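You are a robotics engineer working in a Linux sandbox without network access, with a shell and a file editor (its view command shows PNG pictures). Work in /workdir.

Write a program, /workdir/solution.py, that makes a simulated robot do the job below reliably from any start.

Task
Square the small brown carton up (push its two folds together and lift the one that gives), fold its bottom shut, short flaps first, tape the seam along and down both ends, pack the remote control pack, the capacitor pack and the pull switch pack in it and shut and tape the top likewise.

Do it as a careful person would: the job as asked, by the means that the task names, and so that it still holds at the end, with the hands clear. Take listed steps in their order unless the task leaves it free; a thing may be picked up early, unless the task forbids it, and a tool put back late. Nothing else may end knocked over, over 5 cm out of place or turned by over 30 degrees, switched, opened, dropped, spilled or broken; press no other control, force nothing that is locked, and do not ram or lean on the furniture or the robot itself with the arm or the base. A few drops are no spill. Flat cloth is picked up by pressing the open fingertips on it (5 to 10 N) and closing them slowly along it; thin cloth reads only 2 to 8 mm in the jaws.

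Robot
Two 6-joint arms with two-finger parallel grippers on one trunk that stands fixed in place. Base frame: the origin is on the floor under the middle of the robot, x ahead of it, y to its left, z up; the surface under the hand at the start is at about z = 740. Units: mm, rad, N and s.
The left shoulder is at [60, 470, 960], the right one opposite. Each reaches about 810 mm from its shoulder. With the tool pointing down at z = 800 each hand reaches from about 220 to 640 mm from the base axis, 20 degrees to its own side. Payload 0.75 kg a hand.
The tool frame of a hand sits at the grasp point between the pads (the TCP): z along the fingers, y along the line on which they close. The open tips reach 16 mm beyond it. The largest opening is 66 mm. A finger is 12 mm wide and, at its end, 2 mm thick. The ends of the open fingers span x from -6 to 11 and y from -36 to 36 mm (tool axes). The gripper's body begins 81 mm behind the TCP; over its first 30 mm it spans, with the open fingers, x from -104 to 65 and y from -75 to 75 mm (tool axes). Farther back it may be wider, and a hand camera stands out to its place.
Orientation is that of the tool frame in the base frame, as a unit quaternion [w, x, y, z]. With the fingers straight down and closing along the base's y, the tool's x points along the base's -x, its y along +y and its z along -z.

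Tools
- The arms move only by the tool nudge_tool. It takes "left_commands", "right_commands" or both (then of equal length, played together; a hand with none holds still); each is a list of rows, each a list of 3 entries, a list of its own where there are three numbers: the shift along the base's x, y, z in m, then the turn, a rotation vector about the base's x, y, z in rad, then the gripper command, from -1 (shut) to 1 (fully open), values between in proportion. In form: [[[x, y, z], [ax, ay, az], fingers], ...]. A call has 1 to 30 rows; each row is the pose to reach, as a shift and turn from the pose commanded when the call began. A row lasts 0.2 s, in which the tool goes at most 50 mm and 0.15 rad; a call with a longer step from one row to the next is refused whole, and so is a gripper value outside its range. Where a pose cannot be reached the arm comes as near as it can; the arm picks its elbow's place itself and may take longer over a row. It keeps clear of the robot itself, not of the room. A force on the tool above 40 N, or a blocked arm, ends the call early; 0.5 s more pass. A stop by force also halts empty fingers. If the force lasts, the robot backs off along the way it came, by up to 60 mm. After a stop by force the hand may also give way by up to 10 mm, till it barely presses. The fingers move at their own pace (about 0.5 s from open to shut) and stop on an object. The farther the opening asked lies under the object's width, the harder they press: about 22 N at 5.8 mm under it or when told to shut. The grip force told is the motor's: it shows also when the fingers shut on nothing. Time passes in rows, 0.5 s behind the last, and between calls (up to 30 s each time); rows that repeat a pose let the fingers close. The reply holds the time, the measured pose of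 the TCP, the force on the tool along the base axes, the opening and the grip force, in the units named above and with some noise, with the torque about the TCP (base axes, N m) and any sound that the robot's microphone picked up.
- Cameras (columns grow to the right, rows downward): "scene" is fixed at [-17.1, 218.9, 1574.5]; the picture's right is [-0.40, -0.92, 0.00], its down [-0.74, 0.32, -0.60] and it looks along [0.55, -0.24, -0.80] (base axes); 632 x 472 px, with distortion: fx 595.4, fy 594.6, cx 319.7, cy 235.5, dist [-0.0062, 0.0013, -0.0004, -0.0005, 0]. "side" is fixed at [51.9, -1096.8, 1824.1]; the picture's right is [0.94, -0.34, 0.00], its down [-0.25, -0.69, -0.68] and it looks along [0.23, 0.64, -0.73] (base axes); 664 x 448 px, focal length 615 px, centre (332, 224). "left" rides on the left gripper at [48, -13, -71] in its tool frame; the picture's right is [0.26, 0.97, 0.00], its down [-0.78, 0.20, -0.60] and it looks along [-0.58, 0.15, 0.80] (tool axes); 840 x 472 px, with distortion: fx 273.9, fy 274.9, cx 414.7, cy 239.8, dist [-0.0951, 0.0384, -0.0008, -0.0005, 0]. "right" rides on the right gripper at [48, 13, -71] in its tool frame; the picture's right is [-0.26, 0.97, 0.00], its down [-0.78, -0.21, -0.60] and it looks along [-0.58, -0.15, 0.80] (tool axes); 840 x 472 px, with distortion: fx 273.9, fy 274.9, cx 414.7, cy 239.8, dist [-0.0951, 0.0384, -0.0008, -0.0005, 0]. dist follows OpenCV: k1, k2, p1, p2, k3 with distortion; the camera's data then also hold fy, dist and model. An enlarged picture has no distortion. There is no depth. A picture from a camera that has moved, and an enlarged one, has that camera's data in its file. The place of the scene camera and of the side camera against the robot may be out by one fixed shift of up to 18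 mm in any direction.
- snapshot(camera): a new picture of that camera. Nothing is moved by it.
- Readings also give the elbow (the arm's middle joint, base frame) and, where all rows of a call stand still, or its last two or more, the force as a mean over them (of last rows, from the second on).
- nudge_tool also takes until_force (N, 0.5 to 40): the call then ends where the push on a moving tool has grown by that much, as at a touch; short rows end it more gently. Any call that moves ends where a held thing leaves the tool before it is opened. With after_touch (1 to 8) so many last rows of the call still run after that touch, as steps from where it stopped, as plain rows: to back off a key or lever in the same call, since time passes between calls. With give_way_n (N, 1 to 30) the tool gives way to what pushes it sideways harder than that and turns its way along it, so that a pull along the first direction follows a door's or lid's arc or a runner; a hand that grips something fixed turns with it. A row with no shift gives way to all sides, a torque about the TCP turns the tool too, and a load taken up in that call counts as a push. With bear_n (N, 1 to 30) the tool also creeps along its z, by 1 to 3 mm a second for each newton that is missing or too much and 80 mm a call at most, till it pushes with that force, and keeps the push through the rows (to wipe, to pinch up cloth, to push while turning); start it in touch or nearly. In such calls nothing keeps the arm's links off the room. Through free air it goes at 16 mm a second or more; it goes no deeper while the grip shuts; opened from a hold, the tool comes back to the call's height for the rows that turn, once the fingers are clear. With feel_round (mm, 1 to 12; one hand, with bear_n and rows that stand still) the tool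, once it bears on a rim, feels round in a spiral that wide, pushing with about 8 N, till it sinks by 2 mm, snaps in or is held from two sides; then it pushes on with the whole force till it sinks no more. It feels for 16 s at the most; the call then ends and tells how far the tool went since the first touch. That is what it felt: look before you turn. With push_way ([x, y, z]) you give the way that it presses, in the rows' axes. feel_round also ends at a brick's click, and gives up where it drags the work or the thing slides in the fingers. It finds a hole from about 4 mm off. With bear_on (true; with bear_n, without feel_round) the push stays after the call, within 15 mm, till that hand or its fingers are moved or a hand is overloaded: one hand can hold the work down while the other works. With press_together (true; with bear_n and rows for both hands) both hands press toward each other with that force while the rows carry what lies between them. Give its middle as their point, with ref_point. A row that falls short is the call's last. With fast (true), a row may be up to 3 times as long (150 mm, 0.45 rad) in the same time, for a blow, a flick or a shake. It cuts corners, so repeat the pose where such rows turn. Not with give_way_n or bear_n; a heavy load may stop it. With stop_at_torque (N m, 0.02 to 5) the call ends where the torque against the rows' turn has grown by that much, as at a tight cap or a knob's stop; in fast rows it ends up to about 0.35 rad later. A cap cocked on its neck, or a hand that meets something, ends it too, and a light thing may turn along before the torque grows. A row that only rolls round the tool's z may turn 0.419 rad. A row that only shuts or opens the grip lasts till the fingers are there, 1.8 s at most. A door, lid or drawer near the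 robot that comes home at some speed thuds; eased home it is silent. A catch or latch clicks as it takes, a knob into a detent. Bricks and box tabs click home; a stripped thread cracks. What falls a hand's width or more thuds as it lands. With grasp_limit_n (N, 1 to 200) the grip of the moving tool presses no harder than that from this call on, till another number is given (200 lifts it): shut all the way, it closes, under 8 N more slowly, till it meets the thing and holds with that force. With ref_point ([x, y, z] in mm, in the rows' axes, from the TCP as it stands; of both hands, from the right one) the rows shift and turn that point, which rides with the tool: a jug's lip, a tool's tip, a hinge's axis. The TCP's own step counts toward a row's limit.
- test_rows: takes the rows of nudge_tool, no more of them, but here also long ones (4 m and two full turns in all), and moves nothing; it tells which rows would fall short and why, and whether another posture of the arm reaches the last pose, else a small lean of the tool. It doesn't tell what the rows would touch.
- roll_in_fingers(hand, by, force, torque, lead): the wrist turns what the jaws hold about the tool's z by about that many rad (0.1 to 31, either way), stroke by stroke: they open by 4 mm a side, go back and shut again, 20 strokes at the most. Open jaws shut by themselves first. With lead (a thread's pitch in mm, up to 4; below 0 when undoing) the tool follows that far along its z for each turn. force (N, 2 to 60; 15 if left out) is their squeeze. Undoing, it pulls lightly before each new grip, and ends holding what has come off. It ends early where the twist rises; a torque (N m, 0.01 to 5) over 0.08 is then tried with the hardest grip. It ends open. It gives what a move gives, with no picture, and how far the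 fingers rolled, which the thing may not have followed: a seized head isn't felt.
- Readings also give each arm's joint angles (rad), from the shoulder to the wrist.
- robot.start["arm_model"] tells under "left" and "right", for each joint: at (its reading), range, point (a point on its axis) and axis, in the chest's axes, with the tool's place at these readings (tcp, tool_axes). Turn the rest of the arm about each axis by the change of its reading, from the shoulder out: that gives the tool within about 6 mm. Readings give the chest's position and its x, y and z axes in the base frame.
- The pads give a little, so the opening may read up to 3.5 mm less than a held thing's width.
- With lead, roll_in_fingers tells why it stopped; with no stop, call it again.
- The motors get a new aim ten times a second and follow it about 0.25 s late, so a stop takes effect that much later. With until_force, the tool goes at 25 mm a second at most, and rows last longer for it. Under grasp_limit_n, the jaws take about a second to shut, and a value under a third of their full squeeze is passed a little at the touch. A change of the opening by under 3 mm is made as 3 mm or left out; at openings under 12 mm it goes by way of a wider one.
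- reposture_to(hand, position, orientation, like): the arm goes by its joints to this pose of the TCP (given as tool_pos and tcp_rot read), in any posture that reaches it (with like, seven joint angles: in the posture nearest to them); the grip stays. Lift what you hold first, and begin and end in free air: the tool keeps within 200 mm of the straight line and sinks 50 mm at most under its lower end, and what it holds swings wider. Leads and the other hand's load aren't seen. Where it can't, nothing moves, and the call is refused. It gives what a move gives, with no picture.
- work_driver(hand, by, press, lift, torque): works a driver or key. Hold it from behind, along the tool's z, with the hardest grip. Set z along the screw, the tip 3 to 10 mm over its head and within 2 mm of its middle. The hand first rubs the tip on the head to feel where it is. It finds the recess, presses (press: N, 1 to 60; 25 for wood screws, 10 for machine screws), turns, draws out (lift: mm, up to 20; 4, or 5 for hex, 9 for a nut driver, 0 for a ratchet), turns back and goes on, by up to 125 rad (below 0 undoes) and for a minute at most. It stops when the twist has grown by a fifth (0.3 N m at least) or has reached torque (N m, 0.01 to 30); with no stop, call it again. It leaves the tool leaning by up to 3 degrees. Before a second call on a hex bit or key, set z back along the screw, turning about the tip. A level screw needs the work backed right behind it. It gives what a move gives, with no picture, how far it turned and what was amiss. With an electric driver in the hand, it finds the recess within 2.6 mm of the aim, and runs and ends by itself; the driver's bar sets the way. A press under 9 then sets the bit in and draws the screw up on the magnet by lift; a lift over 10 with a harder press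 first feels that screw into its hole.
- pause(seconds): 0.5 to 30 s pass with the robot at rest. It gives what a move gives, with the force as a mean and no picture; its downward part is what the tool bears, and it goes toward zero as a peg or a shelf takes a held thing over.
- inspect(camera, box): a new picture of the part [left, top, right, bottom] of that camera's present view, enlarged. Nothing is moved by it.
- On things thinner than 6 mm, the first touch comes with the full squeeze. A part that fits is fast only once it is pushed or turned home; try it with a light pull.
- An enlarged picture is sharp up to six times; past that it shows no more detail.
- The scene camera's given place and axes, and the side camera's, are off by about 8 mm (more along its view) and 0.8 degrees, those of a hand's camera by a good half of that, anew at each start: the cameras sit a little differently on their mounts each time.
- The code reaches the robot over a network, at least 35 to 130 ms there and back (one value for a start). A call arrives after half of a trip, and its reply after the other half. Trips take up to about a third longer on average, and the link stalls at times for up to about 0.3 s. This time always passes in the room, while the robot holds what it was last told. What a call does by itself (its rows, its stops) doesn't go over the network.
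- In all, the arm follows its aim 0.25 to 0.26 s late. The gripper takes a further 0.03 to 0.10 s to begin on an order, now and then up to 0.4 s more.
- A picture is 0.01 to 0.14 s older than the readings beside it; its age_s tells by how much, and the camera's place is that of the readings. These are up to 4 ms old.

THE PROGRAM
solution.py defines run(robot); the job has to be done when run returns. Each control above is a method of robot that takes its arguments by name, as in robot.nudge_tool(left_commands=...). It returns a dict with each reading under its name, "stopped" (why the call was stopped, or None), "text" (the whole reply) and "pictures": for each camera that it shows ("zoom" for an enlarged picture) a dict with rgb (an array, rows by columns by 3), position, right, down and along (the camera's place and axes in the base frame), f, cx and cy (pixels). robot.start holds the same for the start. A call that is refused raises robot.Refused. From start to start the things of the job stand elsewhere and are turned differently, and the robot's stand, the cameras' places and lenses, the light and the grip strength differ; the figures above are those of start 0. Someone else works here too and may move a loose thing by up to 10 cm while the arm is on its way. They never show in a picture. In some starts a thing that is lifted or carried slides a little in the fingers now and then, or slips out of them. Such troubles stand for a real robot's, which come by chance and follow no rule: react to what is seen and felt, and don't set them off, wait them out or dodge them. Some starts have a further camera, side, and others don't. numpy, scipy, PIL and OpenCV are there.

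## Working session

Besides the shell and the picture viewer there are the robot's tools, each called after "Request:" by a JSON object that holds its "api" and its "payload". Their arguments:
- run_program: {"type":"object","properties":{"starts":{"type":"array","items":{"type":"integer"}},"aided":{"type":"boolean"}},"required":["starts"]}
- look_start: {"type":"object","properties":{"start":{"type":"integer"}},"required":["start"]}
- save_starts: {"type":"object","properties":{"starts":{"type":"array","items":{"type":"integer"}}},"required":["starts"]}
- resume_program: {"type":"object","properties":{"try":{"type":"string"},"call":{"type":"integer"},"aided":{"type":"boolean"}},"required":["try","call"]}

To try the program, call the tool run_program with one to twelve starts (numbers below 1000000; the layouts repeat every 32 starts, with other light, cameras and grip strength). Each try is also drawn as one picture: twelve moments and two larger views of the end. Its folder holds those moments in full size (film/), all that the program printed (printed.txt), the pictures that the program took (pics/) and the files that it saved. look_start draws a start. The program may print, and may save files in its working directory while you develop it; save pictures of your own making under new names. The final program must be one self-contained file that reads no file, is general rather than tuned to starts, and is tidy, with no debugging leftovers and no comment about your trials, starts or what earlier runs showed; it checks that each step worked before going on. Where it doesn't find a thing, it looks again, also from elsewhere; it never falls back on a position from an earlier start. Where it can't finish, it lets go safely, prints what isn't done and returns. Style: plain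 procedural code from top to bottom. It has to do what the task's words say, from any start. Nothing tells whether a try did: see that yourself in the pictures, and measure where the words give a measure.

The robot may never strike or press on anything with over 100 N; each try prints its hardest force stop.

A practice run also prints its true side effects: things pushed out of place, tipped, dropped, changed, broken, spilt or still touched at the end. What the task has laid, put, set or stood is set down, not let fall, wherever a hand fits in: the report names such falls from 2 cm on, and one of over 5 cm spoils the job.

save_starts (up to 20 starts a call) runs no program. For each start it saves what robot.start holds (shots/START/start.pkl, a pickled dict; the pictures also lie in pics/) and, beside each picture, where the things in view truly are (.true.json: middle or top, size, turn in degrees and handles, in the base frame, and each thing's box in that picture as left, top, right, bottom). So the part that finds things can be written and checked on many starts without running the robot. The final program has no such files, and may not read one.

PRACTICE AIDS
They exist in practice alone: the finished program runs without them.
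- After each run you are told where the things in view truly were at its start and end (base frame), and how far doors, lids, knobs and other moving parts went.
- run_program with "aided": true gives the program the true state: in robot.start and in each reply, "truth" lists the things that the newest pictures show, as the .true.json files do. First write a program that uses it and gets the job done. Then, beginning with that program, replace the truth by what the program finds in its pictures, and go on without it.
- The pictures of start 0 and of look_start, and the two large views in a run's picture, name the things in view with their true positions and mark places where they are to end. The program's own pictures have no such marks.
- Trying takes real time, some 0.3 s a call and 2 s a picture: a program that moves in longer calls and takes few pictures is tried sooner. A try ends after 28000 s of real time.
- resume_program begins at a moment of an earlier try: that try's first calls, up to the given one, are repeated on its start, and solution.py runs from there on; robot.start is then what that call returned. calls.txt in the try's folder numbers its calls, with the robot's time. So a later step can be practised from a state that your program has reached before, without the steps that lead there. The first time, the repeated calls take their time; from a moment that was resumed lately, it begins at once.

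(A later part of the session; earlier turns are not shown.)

```bash
cd /workdir; cat src/p1_base.py src/p5_job.py
```

```text
"""Erects a small carton, tapes its bottom, packs three packs in it and tapes its top.

Units are mm, N and degrees (joint angles in rad), in the robot's base frame.
"""
import cv2
import numpy as np
from scipy.optimize import least_squares, minimize
from scipy.spatial.transform import Rotation

# ---------------------------------------------------------------- geometry


def V(*a):
    return np.array(a, float)


O, X, Y, Z = V(0, 0, 0), V(1, 0, 0), V(0, 1, 0), V(0, 0, 1)
TABLE = 740.0
STAND_FRONT = 174.0    # the x to which the robot's stand reaches out, a hand's width above the table
norm = np.linalg.norm


def unit(v):
    return np.asarray(v, float) / norm(v)


def sind(d):
    return np.sin(np.radians(d))


def cosd(d):
    return np.cos(np.radians(d))


def wrap(d, period=360):
    return (d + period / 2) % period - period / 2


def rotvec(v):
    return cv2.Rodrigues(np.asarray(v, float))[0]


def logrot(R):
    return Rotation.from_matrix(R).as_rotvec()


def turn(axis, d):
    return rotvec(unit(axis) * np.radians(d))


def ry(d):
    c, s = cosd(d), sind(d)
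    return np.array([[c, 0, s], [0, 1, 0], [-s, 0, c]])


def rz(d):
    c, s = cosd(d), sind(d)
    return np.array([[c, -s, 0], [s, c, 0], [0, 0, 1]])


def heading(d):
    return V(cosd(d), sind(d), 0)


def frame(z, y):
    """Tool axes with the fingers along z, closing as nearly along y as they can."""
    z = unit(z)
    y = unit(y - z * (y @ z))
    return np.column_stack([np.cross(y, z), y, z])


def lean(d, by, roll=0):
    """Tool axes that point down, leaning `by` toward the level direction d, jaws across d."""
    return frame(unit(d) * sind(by) - Z * cosd(by), np.cross(Z, d)) @ rz(roll)


def grid(*axes):
    return np.stack(np.meshgrid(*axes, indexing='ij'), -1).reshape(-1, len(axes)).astype(float)


# ---------------------------------------------------------------- arm model

HANDS = ('left', 'right')
SIDE = {'left': 1, 'right': -1}
SHOULDER = {'left': V(60, 470, 960), 'right': V(60, -470, 960)}
MIRROR = {'left': V(-1, 1, 1, -1, 1, -1), 'right': V(1, 1, 1, 1, 1, 1)}
UPPER_ARM, ELBOW_BEND, FOREARM, HAND = 305.9, 0.196, 300.0, 199.7
JOINT_MIN = V(-3.054, -1.815, 0.035, -3.054, -1.832, -3.054)
JOINT_MAX = V(3.054, 1.221, 3.106, 3.054, 2.199, 3.054)
STIFFNESS = V(80, 280, 270, 70, 140, 10) * 1000          # N mm / rad
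FRICTION = V(.0024, .0117, .0096, .0038, .0043, .0034)   # rad by which a joint trails
REACH = 598                                              # shoulder to wrist
TIP = V(0, 0, 16)


def forward(h, a):
    """TCP, tool axes, Jacobian and the joints' places for six joint angles."""
    a = np.degrees(a)
    R1 = rz(a[0])
    shoulder = SHOULDER[h]
    elbow = shoulder + R1 @ ry(a[1] + np.degrees(ELBOW_BEND))[:, 2] * UPPER_ARM
    R3 = R1 @ ry(a[1] + a[2])
    wrist = elbow + R3[:, 2] * FOREARM
    R4 = R3 @ rz(a[3])
    R = R4 @ ry(a[4]) @ rz(a[5])
    p = wrist + R[:, 2] * HAND
    axes = np.array([Z, R1[:, 1], R1[:, 1], R3[:, 2], R4[:, 1], R[:, 2]])
    joints = np.array([shoulder, shoulder, elbow, wrist, wrist, wrist])
    return p, R, np.vstack([np.cross(axes, p - joints).T, axes.T]), joints


def tool(h, a):
    return forward(h, a)[:2]


def wrist_reach(h, p, R):
    return norm(p - R[:, 2] * HAND - SHOULDER[h])


def drawn_in(h, p, R):
    """The pose, brought toward the shoulder on the level as far as it takes to be within easy reach."""
    d = p - R[:, 2] * HAND - SHOULDER[h]
    return p - unit(d * (1, 1, 0)) * max(0, norm(d[:2]) - np.sqrt((REACH - 18) ** 2 - d[2] ** 2)), R


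def inverse(h, p, R, flipped):
    """Joint angles for a pose, with the wrist bent one way or, flipped, the other."""
    d = p - R[:, 2] * HAND - SHOULDER[h]
    elbow = np.arccos(np.clip((d @ d - UPPER_ARM ** 2 - FOREARM ** 2) / (2 * UPPER_ARM * FOREARM), -1, 1))
    rise = np.arctan2(np.hypot(d[0], d[1]), d[2])
    rise -= np.arctan2(FOREARM * np.sin(elbow), UPPER_ARM + FOREARM * np.cos(elbow))
    a1, a2, a3 = np.arctan2(d[1], d[0]), rise - ELBOW_BEND, elbow + ELBOW_BEND
    M = (rz(np.degrees(a1)) @ ry(np.degrees(a2 + a3))).T @ R
    s = -1 if flipped else 1
    return V(a1, a2, a3, np.arctan2(s * M[1, 2], s * M[0, 2]), s * np.arccos(np.clip(M[2, 2], -1, 1)),
             np.arctan2(s * M[2, 1], -s * M[2, 0]))


def inverse_near(h, p, R, near):
    """The joint angles for a pose that follow on from `near` without a jump."""
    both = [inverse(h, p, R, flipped) for flipped in (False, True)]
    for a in both:
        a[[3, 5]] = near[[3, 5]] + wrap(a[[3, 5]] - near[[3, 5]], 2 * np.pi)
    return min(both, key=lambda a: np.abs(a - near).sum())


def overreach(h, p, R, a=None):
    """By about how many mm a pose lies beyond the arm's reach or a joint's range; below 0 if within them."""
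    a = inverse(h, p, R, False) if a is None else a
    return max(wrist_reach(h, p, R) - REACH, *(a - JOINT_MAX) * 300, *(JOINT_MIN - a) * 300)


def within_reach(h, p, R):
    return overreach(h, p, R) < 0


def sag(h, a):
    """How far the arm's own weight turns each joint from its command."""
    p, _, J, joints = forward(h, a)

    def moment(d):
        return np.cross(d, -Z * 1e-6) @ J[3:]
    return (moment(joints[2] - joints[0]) * V(0, 23, 0, 0, 0, 0)
            + moment(joints[3] - joints).diagonal() * V(0, 30.4, 28, 0, 0, 0)
            + moment(p - joints[3]) * V(0, 13.6, 12.5, 38, 18.3, 0))


# ---------------------------------------------------------------- motion
# A waypoint is (TCP, tool axes, grip, push); None, or a short tuple, keeps what there is.
# The push is a force on the world, made by commanding the soft joints that much too far.

STATE = {}
ARM = {h: {} for h in HANDS}


def call(name, **arguments):
    """One robot call; keeps its readings and what was heard."""
    reply = getattr(STATE['robot'], name)(**arguments)
    if 'left_tool_pos' in reply:
        take_readings(reply)
    STATE['heard'] += ' '.join(line for line in reply['text'].split('\n') if line.startswith('heard'))
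    return reply


def take_readings(reply):
    for h, arm in ARM.items():
        w, x, y, z = reply[h + '_tcp_rot']
        told = V(*reply[h + '_joint angles'])[[0, 1, 3, 4, 5, 6]] * MIRROR[h]
        finer = inverse_near(h, V(*reply[h + '_tool_pos']), Rotation.from_quat([x, y, z, w]).as_matrix(), told)
        arm['read'] = finer if np.abs(finer - told).max() < .004 else told
        arm['p'], arm['R'] = tool(h, arm['read'] + arm['offset'])
        arm['opening'], arm['force'] = reply[h + '_opening'], V(*reply[h + '_force'])


def begin(robot):
    STATE.clear()
    STATE.update(robot=robot, heard='')
    for arm in ARM.values():
        arm.clear()
        arm.update(offset=np.zeros(6), grip=1.0, push_at=O, load=0.0, load_at=O)
    take_readings(robot.start)
    for h in HANDS:
        hold_still(h)


def set_aim(h, a, **more):
    ARM[h].update(aim=a, **more)
    ARM[h]['aim_p'], ARM[h]['aim_R'] = tool(h, a)


def reposture(h, a, trail):
    arm = ARM[h]
    command = a - arm['offset'] - sag(h, a) + trail + lead(h, a, O)
    p, R = tool(h, command)
    x, y, z, w = Rotation.from_matrix(R).as_quat()
    reply = call('reposture_to', hand=h, position=p.tolist(), orientation=[float(v) for v in (w, x, y, z)],
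                 like=np.insert(command * MIRROR[h], 2, 0).tolist())
    set_aim(h, a, command=(p, R), trail=trail, trim=np.zeros(6), push=O)
    return reply


def hold_still(h):
    """Makes the place where the arm is its aim, with no push."""
    reposture(h, ARM[h]['read'] + ARM[h]['offset'], np.zeros(6))


def lead(h, a, push):
    """The joint offsets that give this push and bear the load in the hand."""
    arm = ARM[h]
    _, R, J, _ = forward(h, a)
    pairs = (push, arm['push_at']), (Z * arm['load'], arm['load_at'])
    return sum(J.T @ np.r_[f, np.cross(R @ r, f)] for f, r in pairs) / STIFFNESS


def command_rows(h, rows):
    """nudge_tool rows for rows of (joint angles, grip, push), and the arm's state behind them."""
    arm = ARM[h]
    p0, R0 = last_p, last_R = arm['command']
    before, trail = arm['aim'] + lead(h, arm['aim'], arm['push']), arm['trail']
    out = []
    for a, grip, push in rows:
        led = a + lead(h, a, push)
        trail, before = np.clip(trail + 4 * (led - before), -FRICTION, FRICTION), led
        p, R = tool(h, led - arm['offset'] - sag(h, a) + trail + arm['trim'])
        step, spin = p - last_p, logrot(R @ last_R.T)
        last_p = last_p + step * min(1, 49.5 / (norm(step) + 1e-9))
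        last_R = rotvec(spin * min(1, .148 / (norm(spin) + 1e-9))) @ last_R
        out.append([((last_p - p0) / 1000).tolist(), logrot(last_R @ R0.T).tolist(), float(grip)])
    return out, dict(a=a, command=(last_p, last_R), trail=trail, grip=grip, push=push)


def play(rows, **options):
    for i in range(0, len(next(iter(rows.values()))), 30):
        made = {h: command_rows(h, rows[h][i:i + 30]) for h in rows}
        reply = call('nudge_tool', **{h + '_commands': made[h][0] for h in rows}, **options)
        for h in rows:
            set_aim(h, **made[h][1])
        if reply['stopped']:
            for h in HANDS:
                hold_still(h)
            raise RuntimeError('an arm was stopped: ' + str(reply['stopped']))


def plan_rows(ways, step, spin, by_joints):
    """Rows of (joint angles, grip, push) that take the hands through their waypoints together."""
    now = {h: (ARM[h]['aim_p'], ARM[h]['aim_R'], ARM[h]['grip'], ARM[h]['push']) for h in ways}
    angles = {h: ARM[h]['aim'] for h in ways}
    rows = {h: [] for h in ways}
    for goals in zip(*ways.values()):
        goal = {h: tuple(old if new is None else new for old, new in zip(now[h], tuple(g) + (None,) * 3))
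                for h, g in zip(ways, goals)}
        tracks, count = {}, 1
        for h in ways:
            (p0, R0), (p1, R1) = now[h][:2], goal[h][:2]
            track = [angles[h]]
            end = inverse(h, p1, R1, angles[h][4] < 0)
            for u in np.linspace(0, 1, 13)[1:]:
                if by_joints:
                    a = angles[h] + (end - angles[h]) * u
                    p, R = (p1, R1) if u == 1 else tool(h, a)
                else:
                    p, R = p0 + (p1 - p0) * u, rotvec(logrot(R1 @ R0.T) * u) @ R0
                    a = inverse_near(h, p, R, track[-1])
                if overreach(h, p, R, a) > max(0, overreach(h, p0, R0, angles[h]) + .5):
                    raise RuntimeError('the %s arm cannot reach %s' % (h, np.round(p)))
                pa, Ra = tool(h, track[-1])
                need = max(norm(p - pa) / step, norm(logrot(R @ Ra.T)) / spin, np.abs(a - track[-1]).max() / .16)
                count = max(count, int(np.ceil(12 * need - 1e-3)))
                track.append(a)
            tracks[h] = np.array(track)
        for h in ways:
            for u in np.arange(1, count + 1) / count:
                angles[h] = V(*[np.interp(u * 12, range(13), column) for column in tracks[h].T])
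                rows[h].append((angles[h], goal[h][2], now[h][3] + (goal[h][3] - now[h][3]) * u))
        now = goal
    return rows


def move(left=None, right=None, step=30, spin=.11, dwell=0, by_joints=False, **options):
    """Takes one hand or both through lists of waypoints, at `step` mm a row at the most."""
    ways = {h: way for h, way in zip(HANDS, (left, right)) if way}
    rows = plan_rows(ways, step, spin, by_joints)
    play({h: r + r[-1:] * dwell for h, r in rows.items()}, **options)


def go(h, *waypoints, **options):
    move(**{h: list(waypoints)}, **options)


def both(*pairs, **options):
    move([pair[0] for pair in pairs], [pair[1] for pair in pairs], **options)


def shift(h, d, **options):
    go(h, (ARM[h]['aim_p'] + d, None, None, O), **options)


def set_grip(h, grip, dwell=1, **options):
    go(h, (None, None, grip), dwell=dwell, **options)


def swing(h, p, R, grip=None, flipped=False):
    """Goes to a pose in free air by the joints, whatever posture the arm is in."""
    arm = ARM[h]
    a = inverse(h, p, R, flipped)
    if overreach(h, p, R, a) > 0:
        raise RuntimeError('the %s arm cannot reach %s' % (h, np.round(p)))
    if grip is not None and grip != arm['grip']:
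        set_grip(h, grip, 0)
    reply = reposture(h, a, np.clip(4 * (a - arm['aim']), -FRICTION, FRICTION))
    if reply['stopped'] or np.abs(arm['read'] + arm['offset'] - a).max() > .1:
        hold_still(h)
        raise RuntimeError('the %s arm did not get to %s' % (h, np.round(p)))


def settle(*hands):
    """Corrects what the arms, in free air, are short of their aims."""
    hands = [h for h in hands if norm(ARM[h]['p'] - ARM[h]['aim_p']) > 1.5]
    for h in hands:
        arm = ARM[h]
        error = arm['aim'] - arm['offset'] - arm['read']
        taken_up = np.sign(error) * FRICTION * np.where(error * arm['trail'] > 0, 1, .7)
        arm['trail'] = np.where(np.abs(error) > .002, taken_up, arm['trail'])
        arm['trim'] = arm['trim'] + error * .7
    if hands:
        play({h: [(ARM[h]['aim'], ARM[h]['grip'], ARM[h]['push'])] for h in hands})


def wait(seconds):
    call('pause', seconds=seconds)



# ---------------------------------------------------------------- the job

def free_hands():
    """Lets go of the carton, puts back what the hands carry and takes them up and away."""
    def rise(h, to):
        p, R = ARM[h]['aim_p'], ARM[h]['aim_R']
        away = V(0, SIDE[h] * 40, np.clip(to - p[2], 0, 220))
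        go(h, drawn_in(h, p - R[:, 2] * 25, R), drawn_in(h, p + away, R), step=15)
    for h in HANDS:
        hold_still(h)
    if 'gun' in STATE and ARM['left']['opening'] < 8:
        STATE['things'][GUN], STATE['gun_astray'] = V(*ARM['left']['p'][:2], 0, 0, 0), True
        ARM['left'].update(push_at=O, load=0)
        del STATE['gun']
    if 'pack' in STATE:
        h, p, R, width = STATE['pack']
        if ARM[h]['opening'] > width - 10:
            rise(h, 980)
            go(h, drawn_in(h, V(*p[:2], 965), R), (p + Z * 60,), (p,), step=12)
        let_go_of_pack()
    for h in HANDS:
        if h == 'right' or 'gun' not in STATE:
            if ARM[h]['opening'] > 1 or ARM[h]['p'][2] > TABLE + 100:
                set_grip(h, min(1, (ARM[h]['opening'] + 20) / 33 - 1))
        rise(h, 1060)
    if 'gun' in STATE:
        put_gun_back()


def back_off():
    """Frees the hands after a trouble, even if more troubles come on the way."""
    for attempt in range(3):
        try:
            return free_hands()
        except STATE['troubles'] as trouble:
            print('While freeing the hands: %s' % trouble)
            expect()
    raise RuntimeError('could not free the hands')


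def work_till(done, act, what, tries=4):
    """Acts on the carton, looking at it after each attempt, till `done` holds for it."""
    for attempt in range(tries):
        carton = see_carton()
        if done(carton):
            return
        try:
            act(carton, attempt)
        except STATE['troubles'] as trouble:
            print('While trying to %s: %s' % (what, trouble))
            expect()
            back_off()
    if not done(see_carton()):
        raise RuntimeError('could not ' + what)


def bring_to(place, means, within=15, turned=6):
    work_till(lambda carton: is_at(carton, place, within, turned), lambda carton, attempt: means(carton, place),
              'move the carton')


def square_up():
    place = V(*roomiest(opening_points()), 90)
    bring_to(place + V(0, OPENING_SHIFT, 0), slide_flat, 12, 5)
    work_till(lambda carton: abs(carton['square'] - 90) < 12, open_carton, 'square the carton up', 6)


def stand_on_end():
    def tip_up(carton, attempt):
        x, y, yaw, square = carton['fit'][:4]
        clear_of_stand = STAND_FRONT + np.hypot(127, 78) + 110 * abs(cosd(yaw)) + 12
        quarter_turn(carton, 0, 90, 0, 0, 20, carton_at(max(x, clear_of_stand), y, yaw, square, standing=True))
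    work_till(lambda carton: carton['kind'][0], tip_up, 'stand the carton on end')


def tidy_gun():
    work_till(lambda carton: gun_is_home(), fetch_gun, 'put the tape gun back', 9)


def shut_and_tape():
    def tape(carton, attempt):
        tidy_gun()
        carton = see_carton()
        if not is_at(carton, place, 14, 5):
            shove(carton, place)
            carton = see_carton()
        fold_long_flaps(carton)
        shut = see_carton(['left'])
        expect(altered(shut, slice(4, 8), 90), altered(shut, LONG_FLAPS, 50))
        take_gun()
        run_tape(shut, carton, (0, -4, 4)[attempt % 3])
        put_gun_back()
    place = taping_place(see_carton())
    bring_to(place, drag, 10, 3.5)
    work_till(lambda carton: carton['fit'][SHORT_FLAPS].min() > 77, fold_short_flaps, 'fold the short flaps')
    work_till(is_taped, tape, 'tape the seam', 6)
    tidy_gun()


def turn_over():
    def tip_over(carton, attempt):
        x, y, yaw, square = carton['fit'][:4]
        if carton['kind'][0]:
            quarter_turn(carton, 90, 0, 90, 0, 20, carton_at(x, y, yaw, square, (90,) * 4))
        else:
            quarter_turn(carton, 0, -90, 90, 30, 25, carton_at(x, y, yaw, 180 - square, standing=True, other_end=90))
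    bring_to(V(*roomiest(turning_points()), 90), shove, 15, 7)
    work_till(lambda carton: carton['kind'] == (True, 90), tip_over, 'turn the carton over', 6)


def pack_all():
    def spread(carton, attempt):
        place = V(362, np.clip(carton['fit'][1], -40, 40), 90)
        if is_at(carton, place, 12):
            spread_long_flaps(carton)
        else:
            drag(carton, place)

    def pack_it(carton, attempt):
        if attempt > 1:
            find_thing(name, STATE['things'][name], 130)
        place = packing_place(name, carton)
        if STATE['things'][name][3] == ON_END:
            lay_down(name, carton)
        elif is_at(carton, place):
            pack(name, carton)
        else:
            drag(carton, place)
    work_till(lambda carton: carton['fit'][LONG_FLAPS].max() < -62, spread, 'spread the long flaps', 6)
    for name in PACKS:
        work_till(lambda carton: is_packed(name, carton), pack_it, 'pack the ' + name, 12)


JOB = [('square the carton up', square_up), ('stand it on end', stand_on_end),
       ('shut and tape its bottom', shut_and_tape), ('turn it over', turn_over),
       ('pack the three packs', pack_all), ('shut and tape its top', shut_and_tape)]


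def run(robot):
    begin(robot)
    STATE['troubles'] = RuntimeError, ValueError, robot.Refused
    for h in HANDS:
        view_of(h, robot.start['pictures'][h])
    left_to_do = list(JOB)
    try:
        if not any(survey() for _ in range(3)):
            raise RuntimeError('the flat carton is not to be seen')
        while left_to_do:
            left_to_do[0][1]()
            del left_to_do[0]
    except Exception as trouble:
        print('Stopped: %s. Not done: %s.' % (trouble, ', '.join(what for what, _ in left_to_do)))
    for attempt in range(2):
        try:
            if left_to_do or attempt:
                back_off()
            for h in HANDS:
                park(h)
            return
        except STATE['troubles'] as trouble:
            print('While taking the hands away: %s' % trouble)
```

```bash
cd /workdir; sed -n 1,330p src/p2_vision.py; cat tools/env2.py; cat /tmp/g1.py
```

```text
# ---------------------------------------------------------------- pictures
# A colour is a weighting of log R, G and B that is greater on a thing than round it.

LIGHT, BROWN = V(1, 1, 1) / 3, V(2, -1, -1)
CORNERS = grid((-1, 1), (-1, 1), (-1, 1))
HAND_PARTS = [(V(-12, 0, -90), V(32, 80, 18)), (V(-8, 0, -150), V(36, 38, 50)), (V(-80, 0, -120), V(40, 26, 32)),
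              (V(38, 0, -78), V(24, 24, 14))]


def project(view, points):
    fx, fy, cx, cy, k1, k2, p1, p2 = view['lens']
    x, y, z = np.moveaxis((points - view['position']) @ view['axes'], -1, 0)
    x, y = x / np.maximum(z, 1), y / np.maximum(z, 1)
    r2 = np.minimum(x * x + y * y, 4.5)
    bend = 1 + k1 * r2 + k2 * r2 * r2
    return np.stack([cx + fx * (x * bend + 2 * p1 * x * y + p2 * (r2 + 2 * x * x)),
                     cy + fy * (y * bend + p1 * (r2 + 2 * y * y) + 2 * p2 * x * y)], -1)


def sample(image, pixels):
    """The image's values at these pixels; nan outside it."""
    flat = pixels.reshape(-1, 2).astype(np.float32)
    rows = np.vstack([flat, np.zeros((512 - len(flat) % 512, 2), np.float32)]).reshape(-1, 512, 2)
    values = cv2.remap(image, rows, None, cv2.INTER_LINEAR, borderValue=np.nan)
    return values.ravel()[:len(flat)].reshape(pixels.shape[:-1])


def camera_pose(h, read, offset, mount):
    p, R = tool(h, read + offset)
    return p + R @ mount[0], R @ mount[1]


def finger_points(sign, opening):
    """Points, in tool axes, that span the blade and the root of a finger."""
    blade = [(x, sign * (opening / 2 + y), 17 - d) for d in np.linspace(0, 70, 8)
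             for x in (-2 - .36 * d, 8.5 + .2 * d) for y in (.1 * d - 1, 3.5 + .42 * d)]
    root = grid(np.linspace(-30, 22, 5), sign * (opening / 2 + np.linspace(7, 36, 4)), np.linspace(-75, -36, 5))
    return [np.array(blade), root]


def paint(image, view, points, value):
    """Fills what these points span in a view."""
    points = points[(points - view['position']) @ view['axes'][:, 2] > 8]
    if len(points) > 2:
        pixels = project(view, points).clip(-4000, 4000).round().astype(np.int32)
        cv2.fillConvexPoly(image, cv2.convexHull(pixels), value)


def robot_mask(view):
    """Where the arms hide the room in a picture."""
    mask = np.zeros(view['rgb'].shape[:2], np.uint8)
    for h, arm in ARM.items():
        parts = finger_points(1, arm['opening']) + finger_points(-1, arm['opening'])
        links = []
        if h != view['name']:
            parts = parts + [middle + CORNERS * half for middle, half in HAND_PARTS]
            shoulder, _, elbow, wrist = forward(h, arm['read'] + arm['offset'])[3][:4]
            links = [np.vstack([a + (b - a) * u + CORNERS * 42 for u in np.linspace(0, 1, 6)])
                     for a, b in ((shoulder, elbow), (elbow, wrist))]
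        for points in [arm['p'] + part @ arm['R'].T for part in parts] + links:
            paint(mask, view, points, 1)
    return cv2.dilate(mask, np.ones((7, 7), np.uint8)) > 0


def view_of(name, picture):
    """A picture with its camera where, as far as is known, it truly is."""
    axes = np.column_stack([picture[k] for k in ('right', 'down', 'along')])
    view = dict(name=name, rgb=picture['rgb'], position=V(*picture['position']), axes=axes, features={},
                lens=(picture['f'], picture.get('fy', picture['f']), picture['cx'], picture['cy'],
                      *picture.get('dist', (0, 0, 0, 0))[:4]))
    if name in HANDS:
        arm = ARM[name]
        if 'told_mount' not in arm:
            arm['mount'] = arm['told_mount'] = (view['position'] - arm['p']) @ arm['R'], arm['R'].T @ axes
        R = axes @ arm['told_mount'][1].T
        view['read'] = inverse_near(name, view['position'] - R @ arm['told_mount'][0], R, arm['read'])
        view['position'], view['axes'] = camera_pose(name, view['read'], arm['offset'], arm['mount'])
    view['hidden'] = robot_mask(view)
    return view


def snapshot(name):
    return view_of(name, call('snapshot', camera=name)['pictures'][name])


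def feature(view, colour, blur=1.0):
    """How much of a colour each pixel has; nan where the robot hides it."""
    key = (*colour, blur)
    if key not in view['features']:
        image = np.log(view['rgb'] + np.float32(12)) @ np.float32(colour)
        view['features'][key] = np.where(view['hidden'], np.float32('nan'), cv2.GaussianBlur(image, (0, 0), blur))
    return view['features'][key]


# ---------------------------------------------------------------- fitting shapes to edges
# A shape is a set of blocks: (middles, axes, half sizes). Its outline in a view is a set of short
# pieces: (block, [start, end, a point toward the inside] in its axes, whether the room lies behind).

EDGE_SIDES = np.array([np.insert(side, k, 0) for k in range(3) for side in grid((-1, 1), (-1, 1))])
EDGE_WAYS = 1 - np.abs(EDGE_SIDES)


def moved(shape, R, about, to):
    middles, axes, halves = shape
    return to + (middles - about) @ R.T, R @ axes, halves


def piece_points(shape, pieces):
    block, local = pieces[:2]
    return shape[0][block, None] + local @ shape[1][block].transpose(0, 2, 1)


def outline(view, shape, length=22):
    middles, axes, halves = shape
    eyes = np.einsum('nij,ni->nj', axes, view['position'] - middles)
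    on_rim = np.sum(EDGE_SIDES * eyes[:, None] > halves[:, None], 2) == 1
    block, edge = np.nonzero(on_rim & (halves @ EDGE_WAYS.T > 4))
    way, middle = EDGE_WAYS[edge], EDGE_SIDES[edge] * halves[block]
    inward = np.cross(way, eyes[block] - middle)
    inward *= (-np.sign(np.sum(inward * middle, 1)) / norm(inward, axis=1))[:, None]
    half = np.sum(way * halves[block], 1) - 2
    count = np.maximum(1, np.round(2 * half / length)).astype(int)
    k = np.repeat(np.arange(len(count)), count)
    cuts = (np.arange(len(k)) - (np.cumsum(count) - count)[k])[:, None] + (0, 1, .5)
    local = middle[k, None] + ((2 * cuts / count[k, None] - 1) * half[k, None])[..., None] * way[k, None]
    local[:, 2] += inward[k]
    block = block[k]
    start, end, inside = piece_points(shape, (block, local)).transpose(1, 0, 2)
    rays = start + end - inside - view['position']
    distance = norm(rays, axis=1)
    steps = np.einsum('nij,mi->mnj', axes, rays / distance[:, None]) + 1e-9
    t0, t1 = (-halves - eyes) / steps, (halves - eyes) / steps
    enter, leave = np.minimum(t0, t1).max(2), np.maximum(t0, t1).min(2)
    behind = np.where((enter < leave) & (leave > 0), enter, np.inf).min(1) - distance
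    seen = behind > 4.5
    return block[seen], local[seen], np.isinf(behind[seen])


def piece_pixels(view, shape, pieces):
    """Both ends of each piece in the picture, and its normal toward the inside."""
    start, end, inside = project(view, piece_points(shape, pieces)).transpose(1, 0, 2)
    normal = (end - start)[:, ::-1] * (1, -1)
    normal *= np.sign(np.sum(normal * (inside - (start + end) / 2), 1))[:, None]
    return start, end, normal / (norm(normal, axis=1)[:, None] + 1e-9)


def edge_profiles(view, shape, pieces, colour, reach, loose):
    """How strong a step lies at each half pixel across each piece.

    Against the room that is a step into the colour; one in brightness alone counts by the share `loose`.
    """
    start, end, normal = piece_pixels(view, shape, pieces)
    across = np.arange(-reach - 1.5, reach + 1.6, .5)
    along = start[:, None] + (end - start)[:, None] * np.linspace(0, 1, 8)[:, None]
    pixels = along[:, None] + (across[:, None] * normal[:, None])[:, :, None]
    tone, light = (sample(feature(view, c), pixels).mean(2) for c in (colour, LIGHT))
    tone, light = tone[:, 6:] - tone[:, :-6], light[:, 6:] - light[:, :-6]
    tone = np.maximum(tone + np.minimum(tone, loose * np.abs(light)).clip(0), loose * np.abs(light) - .03)
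    strength = np.where(pieces[2][:, None], tone, np.maximum(light, -.6 * light))
    strength[norm(end - start, axis=1) < 4] = np.nan
    return across[3:-3], strength, (start + end) / 2, normal


def find_edges(view, shape, pieces, colour, reach, loose):
    """The picture's edges within `reach` pixels of the pieces, and how many pieces were in sight."""
    across, strength, middle, normal = edge_profiles(view, shape, pieces, colour, reach + 1, loose)
    in_sight = np.isfinite(strength[:, len(across) // 2])
    before, here, after = strength[:, :-2], strength[:, 1:-1], strength[:, 2:]
    peaks = np.where((here >= before) & (here > after) & (here > .08), here, 0)
    rank = np.tanh(peaks / .3) * np.exp(-.5 * (across[1:-1] / reach) ** 2)
    found = np.flatnonzero(in_sight & (rank.max(1) > 0))
    at = found, rank[found].argmax(1)
    offset = across[1:-1][at[1]] + .25 * (after[at] - before[at]) / (2 * here[at] - before[at] - after[at])
    return dict(view=view, pieces=tuple(part[found] for part in pieces), normal=normal[found], in_sight=in_sight.sum(),
                pixel=middle[found] + offset[:, None] * normal[found], weight=np.tanh(here[at] / .25))


def misses(edges, shape):
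    middles = piece_points(shape, edges['pieces'])[:, :2].mean(1)
    return np.sum((project(edges['view'], middles) - edges['pixel']) * edges['normal'], 1)


def solve(all_edges, model, start, prior, spread, tolerance):
    """The parameters for which model(parameters, view) lies on the edges found; stray ones count little."""
    def residuals(x):
        parts = [(x - prior) / spread]
        for edges in all_edges:
            miss = misses(edges, model(x, edges['view'])) / tolerance
            parts.append(edges['weight'] * miss / (1 + miss * miss) ** .4)
        return np.concatenate(parts)
    return least_squares(residuals, start, x_scale=spread, ftol=1e-3, max_nfev=15).x


def refine(views, model, prior, spread, colour, reaches, pieces=outline, loose=0):
    """Fits a model to ever nearer edges. Gives its parameters and the share of its outline that is met."""
    x = prior
    for reach in reaches:
        shapes = [(view, model(x, view)) for view in views]
        all_edges = [find_edges(view, shape, pieces(view, shape), colour, reach, loose) for view, shape in shapes]
        x = solve(all_edges, model, x, prior, spread, reach / 2.5)
    met = sum(np.sum(np.abs(misses(edges, model(x, edges['view']))) < 2.5) for edges in all_edges)
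    return x, met / (sum(edges['in_sight'] for edges in all_edges) + 4), all_edges


def search(views, shape, about, colour, span, swing_by, step=8):
    """The shift (x, y) and turn on the table that lay a shape's outline best on its colour's borders."""
    shifts = grid(*[np.arange(-(span // step), span // step + 1) * step] * 2, [0])
    size = norm((shape[0] - about)[:, :2], axis=1).max() + shape[2].max()
    turns = np.linspace(-swing_by, swing_by, 1 + 2 * int(np.ceil(np.radians(swing_by) * size / step / 1.5)))
    scores = np.zeros((len(turns), len(shifts)))
    for view in views:
        blur = step * view['lens'][0] / norm(about - view['position']) / 2.5
        image = feature(view, colour, round(max(1, blur)))
        for row, by in zip(scores, turns):
            turned = moved(shape, rz(by), about, about)
            pieces = outline(view, turned, 30)
            start, end, inside = piece_points(turned, pieces)[pieces[2]].transpose(1, 0, 2)
            middle = (start + end) / 2
            inner, outer = (sample(image, project(view, middle + (inside - middle) * d + shifts[:, None]))
                            for d in (.8 * step, -.8 * step))
            row += np.nansum(np.tanh((inner - outer) / .12), 1)
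    best = np.unravel_index(scores.argmax(), scores.shape)
    return V(*shifts[best[1]][:2], turns[best[0]])


# ---------------------------------------------------------------- the carton
# Its axes: u along the long walls, v across, w along the tube. `square` is the angle at its folds.
# Flaps go round from a long one, at the +w end first; 0 is in line with the wall, 90 is shut.

LONG, WIDE, BOARD = 220.0, 150.0, 3.5
LONG_FLAPS, SHORT_FLAPS = [4, 6], [5, 7]    # in a state's `fit`: x, y, yaw, square and the four flaps


def carton_blocks(square, flaps):
    u, v = X, heading(square)
    middles, axes, halves = [], [], []
    for i, (along, across) in enumerate(((u, v), (-v, u), (-u, -v), (v, -u))):
        length, apart, hinge, flap = (LONG, WIDE, 50.5, 76.8) if i % 2 == 0 else (WIDE, LONG, 47.5, 75)
        out = V(-along[1], along[0], 0)
        wall = across * apart / 2 + out * BOARD / 2
        middles.append(wall)
        axes.append([along, out, Z])
        halves.append((length / 2, BOARD / 2, hinge))
        for end, angle in ((1, flaps[i]), (-1, flaps[i + 4])):
            way = Z * end * cosd(angle) - out * sind(angle)
            middles.append(wall + Z * end * hinge + way * flap / 2)
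            axes.append([along, Z * end * sind(angle) + out * cosd(angle), way])
            halves.append((length / 2 - 2, BOARD / 2, flap / 2))
    return np.array(middles), np.array(axes).transpose(0, 2, 1), np.array(halves)


def carton_at(x, y, yaw, square=90, flaps=(0, 0, 0, 0), standing=False, other_end=0):
    """A state of the carton. yaw is that of its long walls, counted toward the left.

    It lies on a long wall with `flaps` toward the robot, or stands with them on top.
    """
    height = (52.3 if other_end else 126) if standing else BOARD + WIDE / 2 * sind(square)
    middle, along = V(x, y, TABLE + height), heading(yaw)
    axes = rz(yaw + 180) @ turn(X, 0 if standing else 90)
    return dict(fit=V(x, y, yaw, square, *flaps), kind=(standing, other_end), middle=middle, yaw=yaw, along=along,
                across=np.cross(Z, along), square=square, flaps=V(*flaps),
                shape=moved(carton_blocks(square, [*flaps] + [other_end] * 4), axes, O, middle))


def carton_like(carton, fit):
    return carton_at(*fit[:4], fit[4:], *carton['kind'])


def support(views, carton, reach, hinge=None):
    """By how many pieces the carton's outline is more met than missed; those that show on a hinge are left out."""
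    total = 0
    for view in views:
        pieces = outline(view, carton['shape'])
        _, strength, pixels, _ = edge_profiles(view, carton['shape'], pieces, BROWN, reach, .5)
        if hinge is not None:
            strength = strength[norm(pixels[:, None] - project(view, hinge), axis=2).min(1) > 7]
        total += np.nansum(np.tanh(strength.max(1).clip(0) / .2) - .55)
    return total


def best_flap(views, carton, flap, angles, likely):
    """The carton with one flap at the angle that the views bear out best; in doubt, the likely one."""
    middle, axes, half = (part[3 * flap - 11] for part in carton['shape'])
    hinge = middle + grid(np.linspace(-half[0], half[0], 60), [0], [-half[2]]) @ axes.T
    return max((altered(carton, flap, angle) for angle in angles),
               key=lambda other: support(views, other, 2.5, hinge) - min(abs(other['fit'][flap] - likely) / 10, 3))


def altered(carton, where, value):
    fit = carton['fit'].copy()
    fit[where] = value
    return carton_like(carton, fit)


def fit_carton(views, guesses):
    """The state of the carton, sought round guesses at it, and the share of its outline that the views bear out."""
    def refined(carton, reaches):
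        fit, met, _ = refine(views, lambda x, view: carton_like(carton, x)['shape'], carton['fit'],
                             V(8, 8, 4, 4, 5, 5, 5, 5), BROWN, reaches, loose=.4)
        return carton_like(carton, fit), met
    options = []
    for guess in guesses:
        may_shear = guess['square'] > 10 and guess['kind'][1] == 0 and guess['flaps'][0] < 70
        for shear, span in ((0, 16), (0, 120), (-12, 120), (12, 120))[:4 if may_shear else 2]:
            carton = altered(guess, 3, guess['square'] + shear)
            place = carton['fit'][:3] + search(views, carton['shape'], carton['middle'], BROWN, span, 8 + span / 8)
            options.append(altered(carton, slice(3), place))
    options = sorted(options, key=lambda carton: -support(views, carton, 5))[:3]
    carton = max((refined(carton, (8, 4))[0] for carton in options), key=lambda carton: support(views, carton, 2))
    guessed = np.array([guess['fit'] for guess in guesses if guess['kind'] == carton['kind']])
    for flap in LONG_FLAPS + SHORT_FLAPS:
        if np.ptp(guessed[:, flap]) > 0 and (flap in LONG_FLAPS or carton['fit'][LONG_FLAPS].min() < 30):
            angles = np.arange(guessed[:, flap].min() - 10, min(guessed[:, flap].max() + 11, 91), 5)
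            carton = best_flap(views, carton, flap, angles, guessed[0, flap])
    return refined(carton, (4, 3))


# ---------------------------------------------------------------- the packs, the tape gun and the table
# The gun's axes: along its handle to the nose, to the side that the roll is on, along the roll's axle.

GUN, RED_PACK = 'tape gun', 'pull switch pack'
PACKS = {'remote control pack': V(125, 50, 30), 'capacitor pack': V(75, 52, 38), 'pull switch pack': V(85, 46, 34)}
COLOURS = {'remote control pack': V(-.6, .5, .1), 'capacitor pack': V(.1, .4, -.5),
           'pull switch pack': V(.6, -.75, .15), GUN: V(.6, -.35, -.25)}
FLAT, ON_SIDE, ON_END = PACK_RESTS = 0, 1, 2
PACK_TONE = .1       # by which a pack's colour stands out at the least
FARTHEST = 740       # the x beyond which no hand gets to a pack


import os, sys, pickle, glob, json
os.chdir('/workdir')
for _f in sorted(glob.glob('/workdir/src/p[0-9]_*.py')): exec(compile(open(_f).read(), _f, 'exec'))
np.set_printoptions(precision=2, suppress=True, linewidth=200)
def short(n): return n.replace('small brown carton', 'c').replace(' flap', '')
def shot(s):
    d = pickle.load(open(f'/workdir/shots/{s}/start.pkl', 'rb')); T = {}
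    for f in glob.glob(f'/workdir/shots/{s}/pics/*.true.json'):
        for t in json.load(open(f))['things']: T[short(t['name'])] = t
    return d, T
def show(im, name='a'): cv2.imwrite(f'/workdir/view/{name}.png', np.ascontiguousarray(im[:, :, ::-1] if im.ndim == 3 else im))
def tile(ims, cols, w):
    ims = [cv2.resize(i if i.ndim == 3 else np.dstack([i]*3), (w, int(w*ims[0].shape[0]/ims[0].shape[1])), interpolation=cv2.INTER_AREA) for i in ims]
    ims += [ims[0]*0]*(-len(ims) % cols)
    return np.vstack([np.hstack(ims[i:i+cols]) for i in range(0, len(ims), cols)])
class Fake:
    def __init__(s, d): s.start = d
def setarms(d):
    STATE.clear(); STATE.update(heard='')
    for arm in ARM.values():
        arm.clear(); arm.update(offset=np.zeros(6), holds=[], grip=1.0, push_at=O, load=0.0, load_at=O)
    take_readings(d)
    for h in HANDS: set_aim(h, ARM[h]['read'])
def draw(view, shape, pieces=None, edges=None, k=1, gamma=1):
    im = (255*(view['rgb']/255.)**gamma).astype(np.uint8); im[view['hidden']] = im[view['hidden']]//2 + np.uint8([0,0,70])
    im = cv2.resize(im, None, fx=k, fy=k, interpolation=cv2.INTER_CUBIC)
    if shape is not None:
        if pieces is None: pieces = outline(view, shape)
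        a, b, n = piece_pixels(view, shape, pieces); q = lambda p: tuple(int(v) for v in np.clip((p*k+(k-1)/2)*16, -1e5, 1e5))
        for s, e, o in zip(a, b, pieces[2]): cv2.line(im, q(s), q(s*.3+e*.7), (0,0,255) if o else (0,200,0), 1, cv2.LINE_AA, 4)
        if edges:
            for p in edges['pixel']: cv2.circle(im, q(p), 24, (255,0,255), -1, cv2.LINE_AA, 4)
    return im
def runpics(run):
    P = pickle.load(open(f'/workdir/runs/{run}/pics.pkl', 'rb')); F = [f for f in sorted(glob.glob(f'/workdir/runs/{run}/pics/*.png'), key=lambda f: int(os.path.basename(f).split('_')[0])) if not os.path.basename(f).startswith('000_')]
    for p, f in zip(P, F): p['file'] = f
    return P
def loadview(p, keep=()):
    for h in HANDS:
        k = {a: ARM[h][a] for a in keep if a in ARM[h]}; ARM[h].update(p['arms'][h]); ARM[h].update(k)
        ARM[h]['p'], ARM[h]['R'] = tool(h, ARM[h]['read'] + ARM[h]['offset'])
    return view_of(p['cam'], dict(p['meta'], rgb=cv2.imread(p['file'])[:, :, ::-1].copy()))
def flat_truth(T):
    if 'c left wall' in T and 'c right wall' in T:
        a, b = V(*T['c left wall']['centre']), V(*T['c right wall']['centre'])
        return V(*((a+b)/2)[:2], np.degrees(np.arctan2(*(a-b)[1::-1])))
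    y = T['c inside']['yaw']; return V(*(V(*T['c left wall']['centre']) + heading(y)*110)[:2], y+180)
DEV = {}
_d = open('/workdir/src/dev1.py').read(); exec(_d[:_d.index('_survey = survey')])
def looks(run):
    """groups of carton pictures: (views' records, truth, guesses)"""
    out = []
    for p in runpics(run):
        if p['tag'] != 'carton': continue
        if out and p['n'] - out[-1][-1]['n'] <= 3 and p['cam'] != out[-1][-1]['cam'] and len(out[-1]) < 2: out[-1].append(p)
        else: out.append([p])
    return out
def truth_of(g): return true_carton(g[-1]['T'], gauge=g[-1]['gauge'] if g[-1]['gauge'] is not None else O)
def views_of(g):
    STATE.update(g[-1]['state']); return [loadview(p) for p in g]
def f0(v): return np.round(np.asarray(v, float)).astype(int).tolist()
def f1(v): return np.round(np.asarray(v, float), 1).tolist()
import sys
src=open('/workdir/tools/evalg.py').read(); exec(src[:src.index("if __name__")])
_refine = refine
def refine(*a, **k):
    r = _refine(*a, **k); DEV.setdefault('fits', []).append((r, a)); return r
ims=[]
for run, p in gunpics(sys.argv[1:]):
    v, t = load(p); DEV['fits'] = []; snapshot = lambda h: v
    try: see_gun_in_hand(); ok = True
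    except RuntimeError: ok = False
    (x, met, ed), a = max(DEV['fits'], key=lambda f: f[0][1])
    print(run, p['n'], p['step'][:4], ok, 'met %.2f' % met, f1(x), '|', gun_words(*t) if t else '', [round(f[0][1],2) for f in DEV['fits']])
    vv=a[0][0]; sh=a[1](x, vv); ims.append(draw(dict(vv, hidden=np.zeros(vv['rgb'].shape[:2],bool)), sh, held_gun_outline(vv, sh), ed[0], 1, .6)[:, 200:700])
show(tile(ims, 4, 480), 'g')
```

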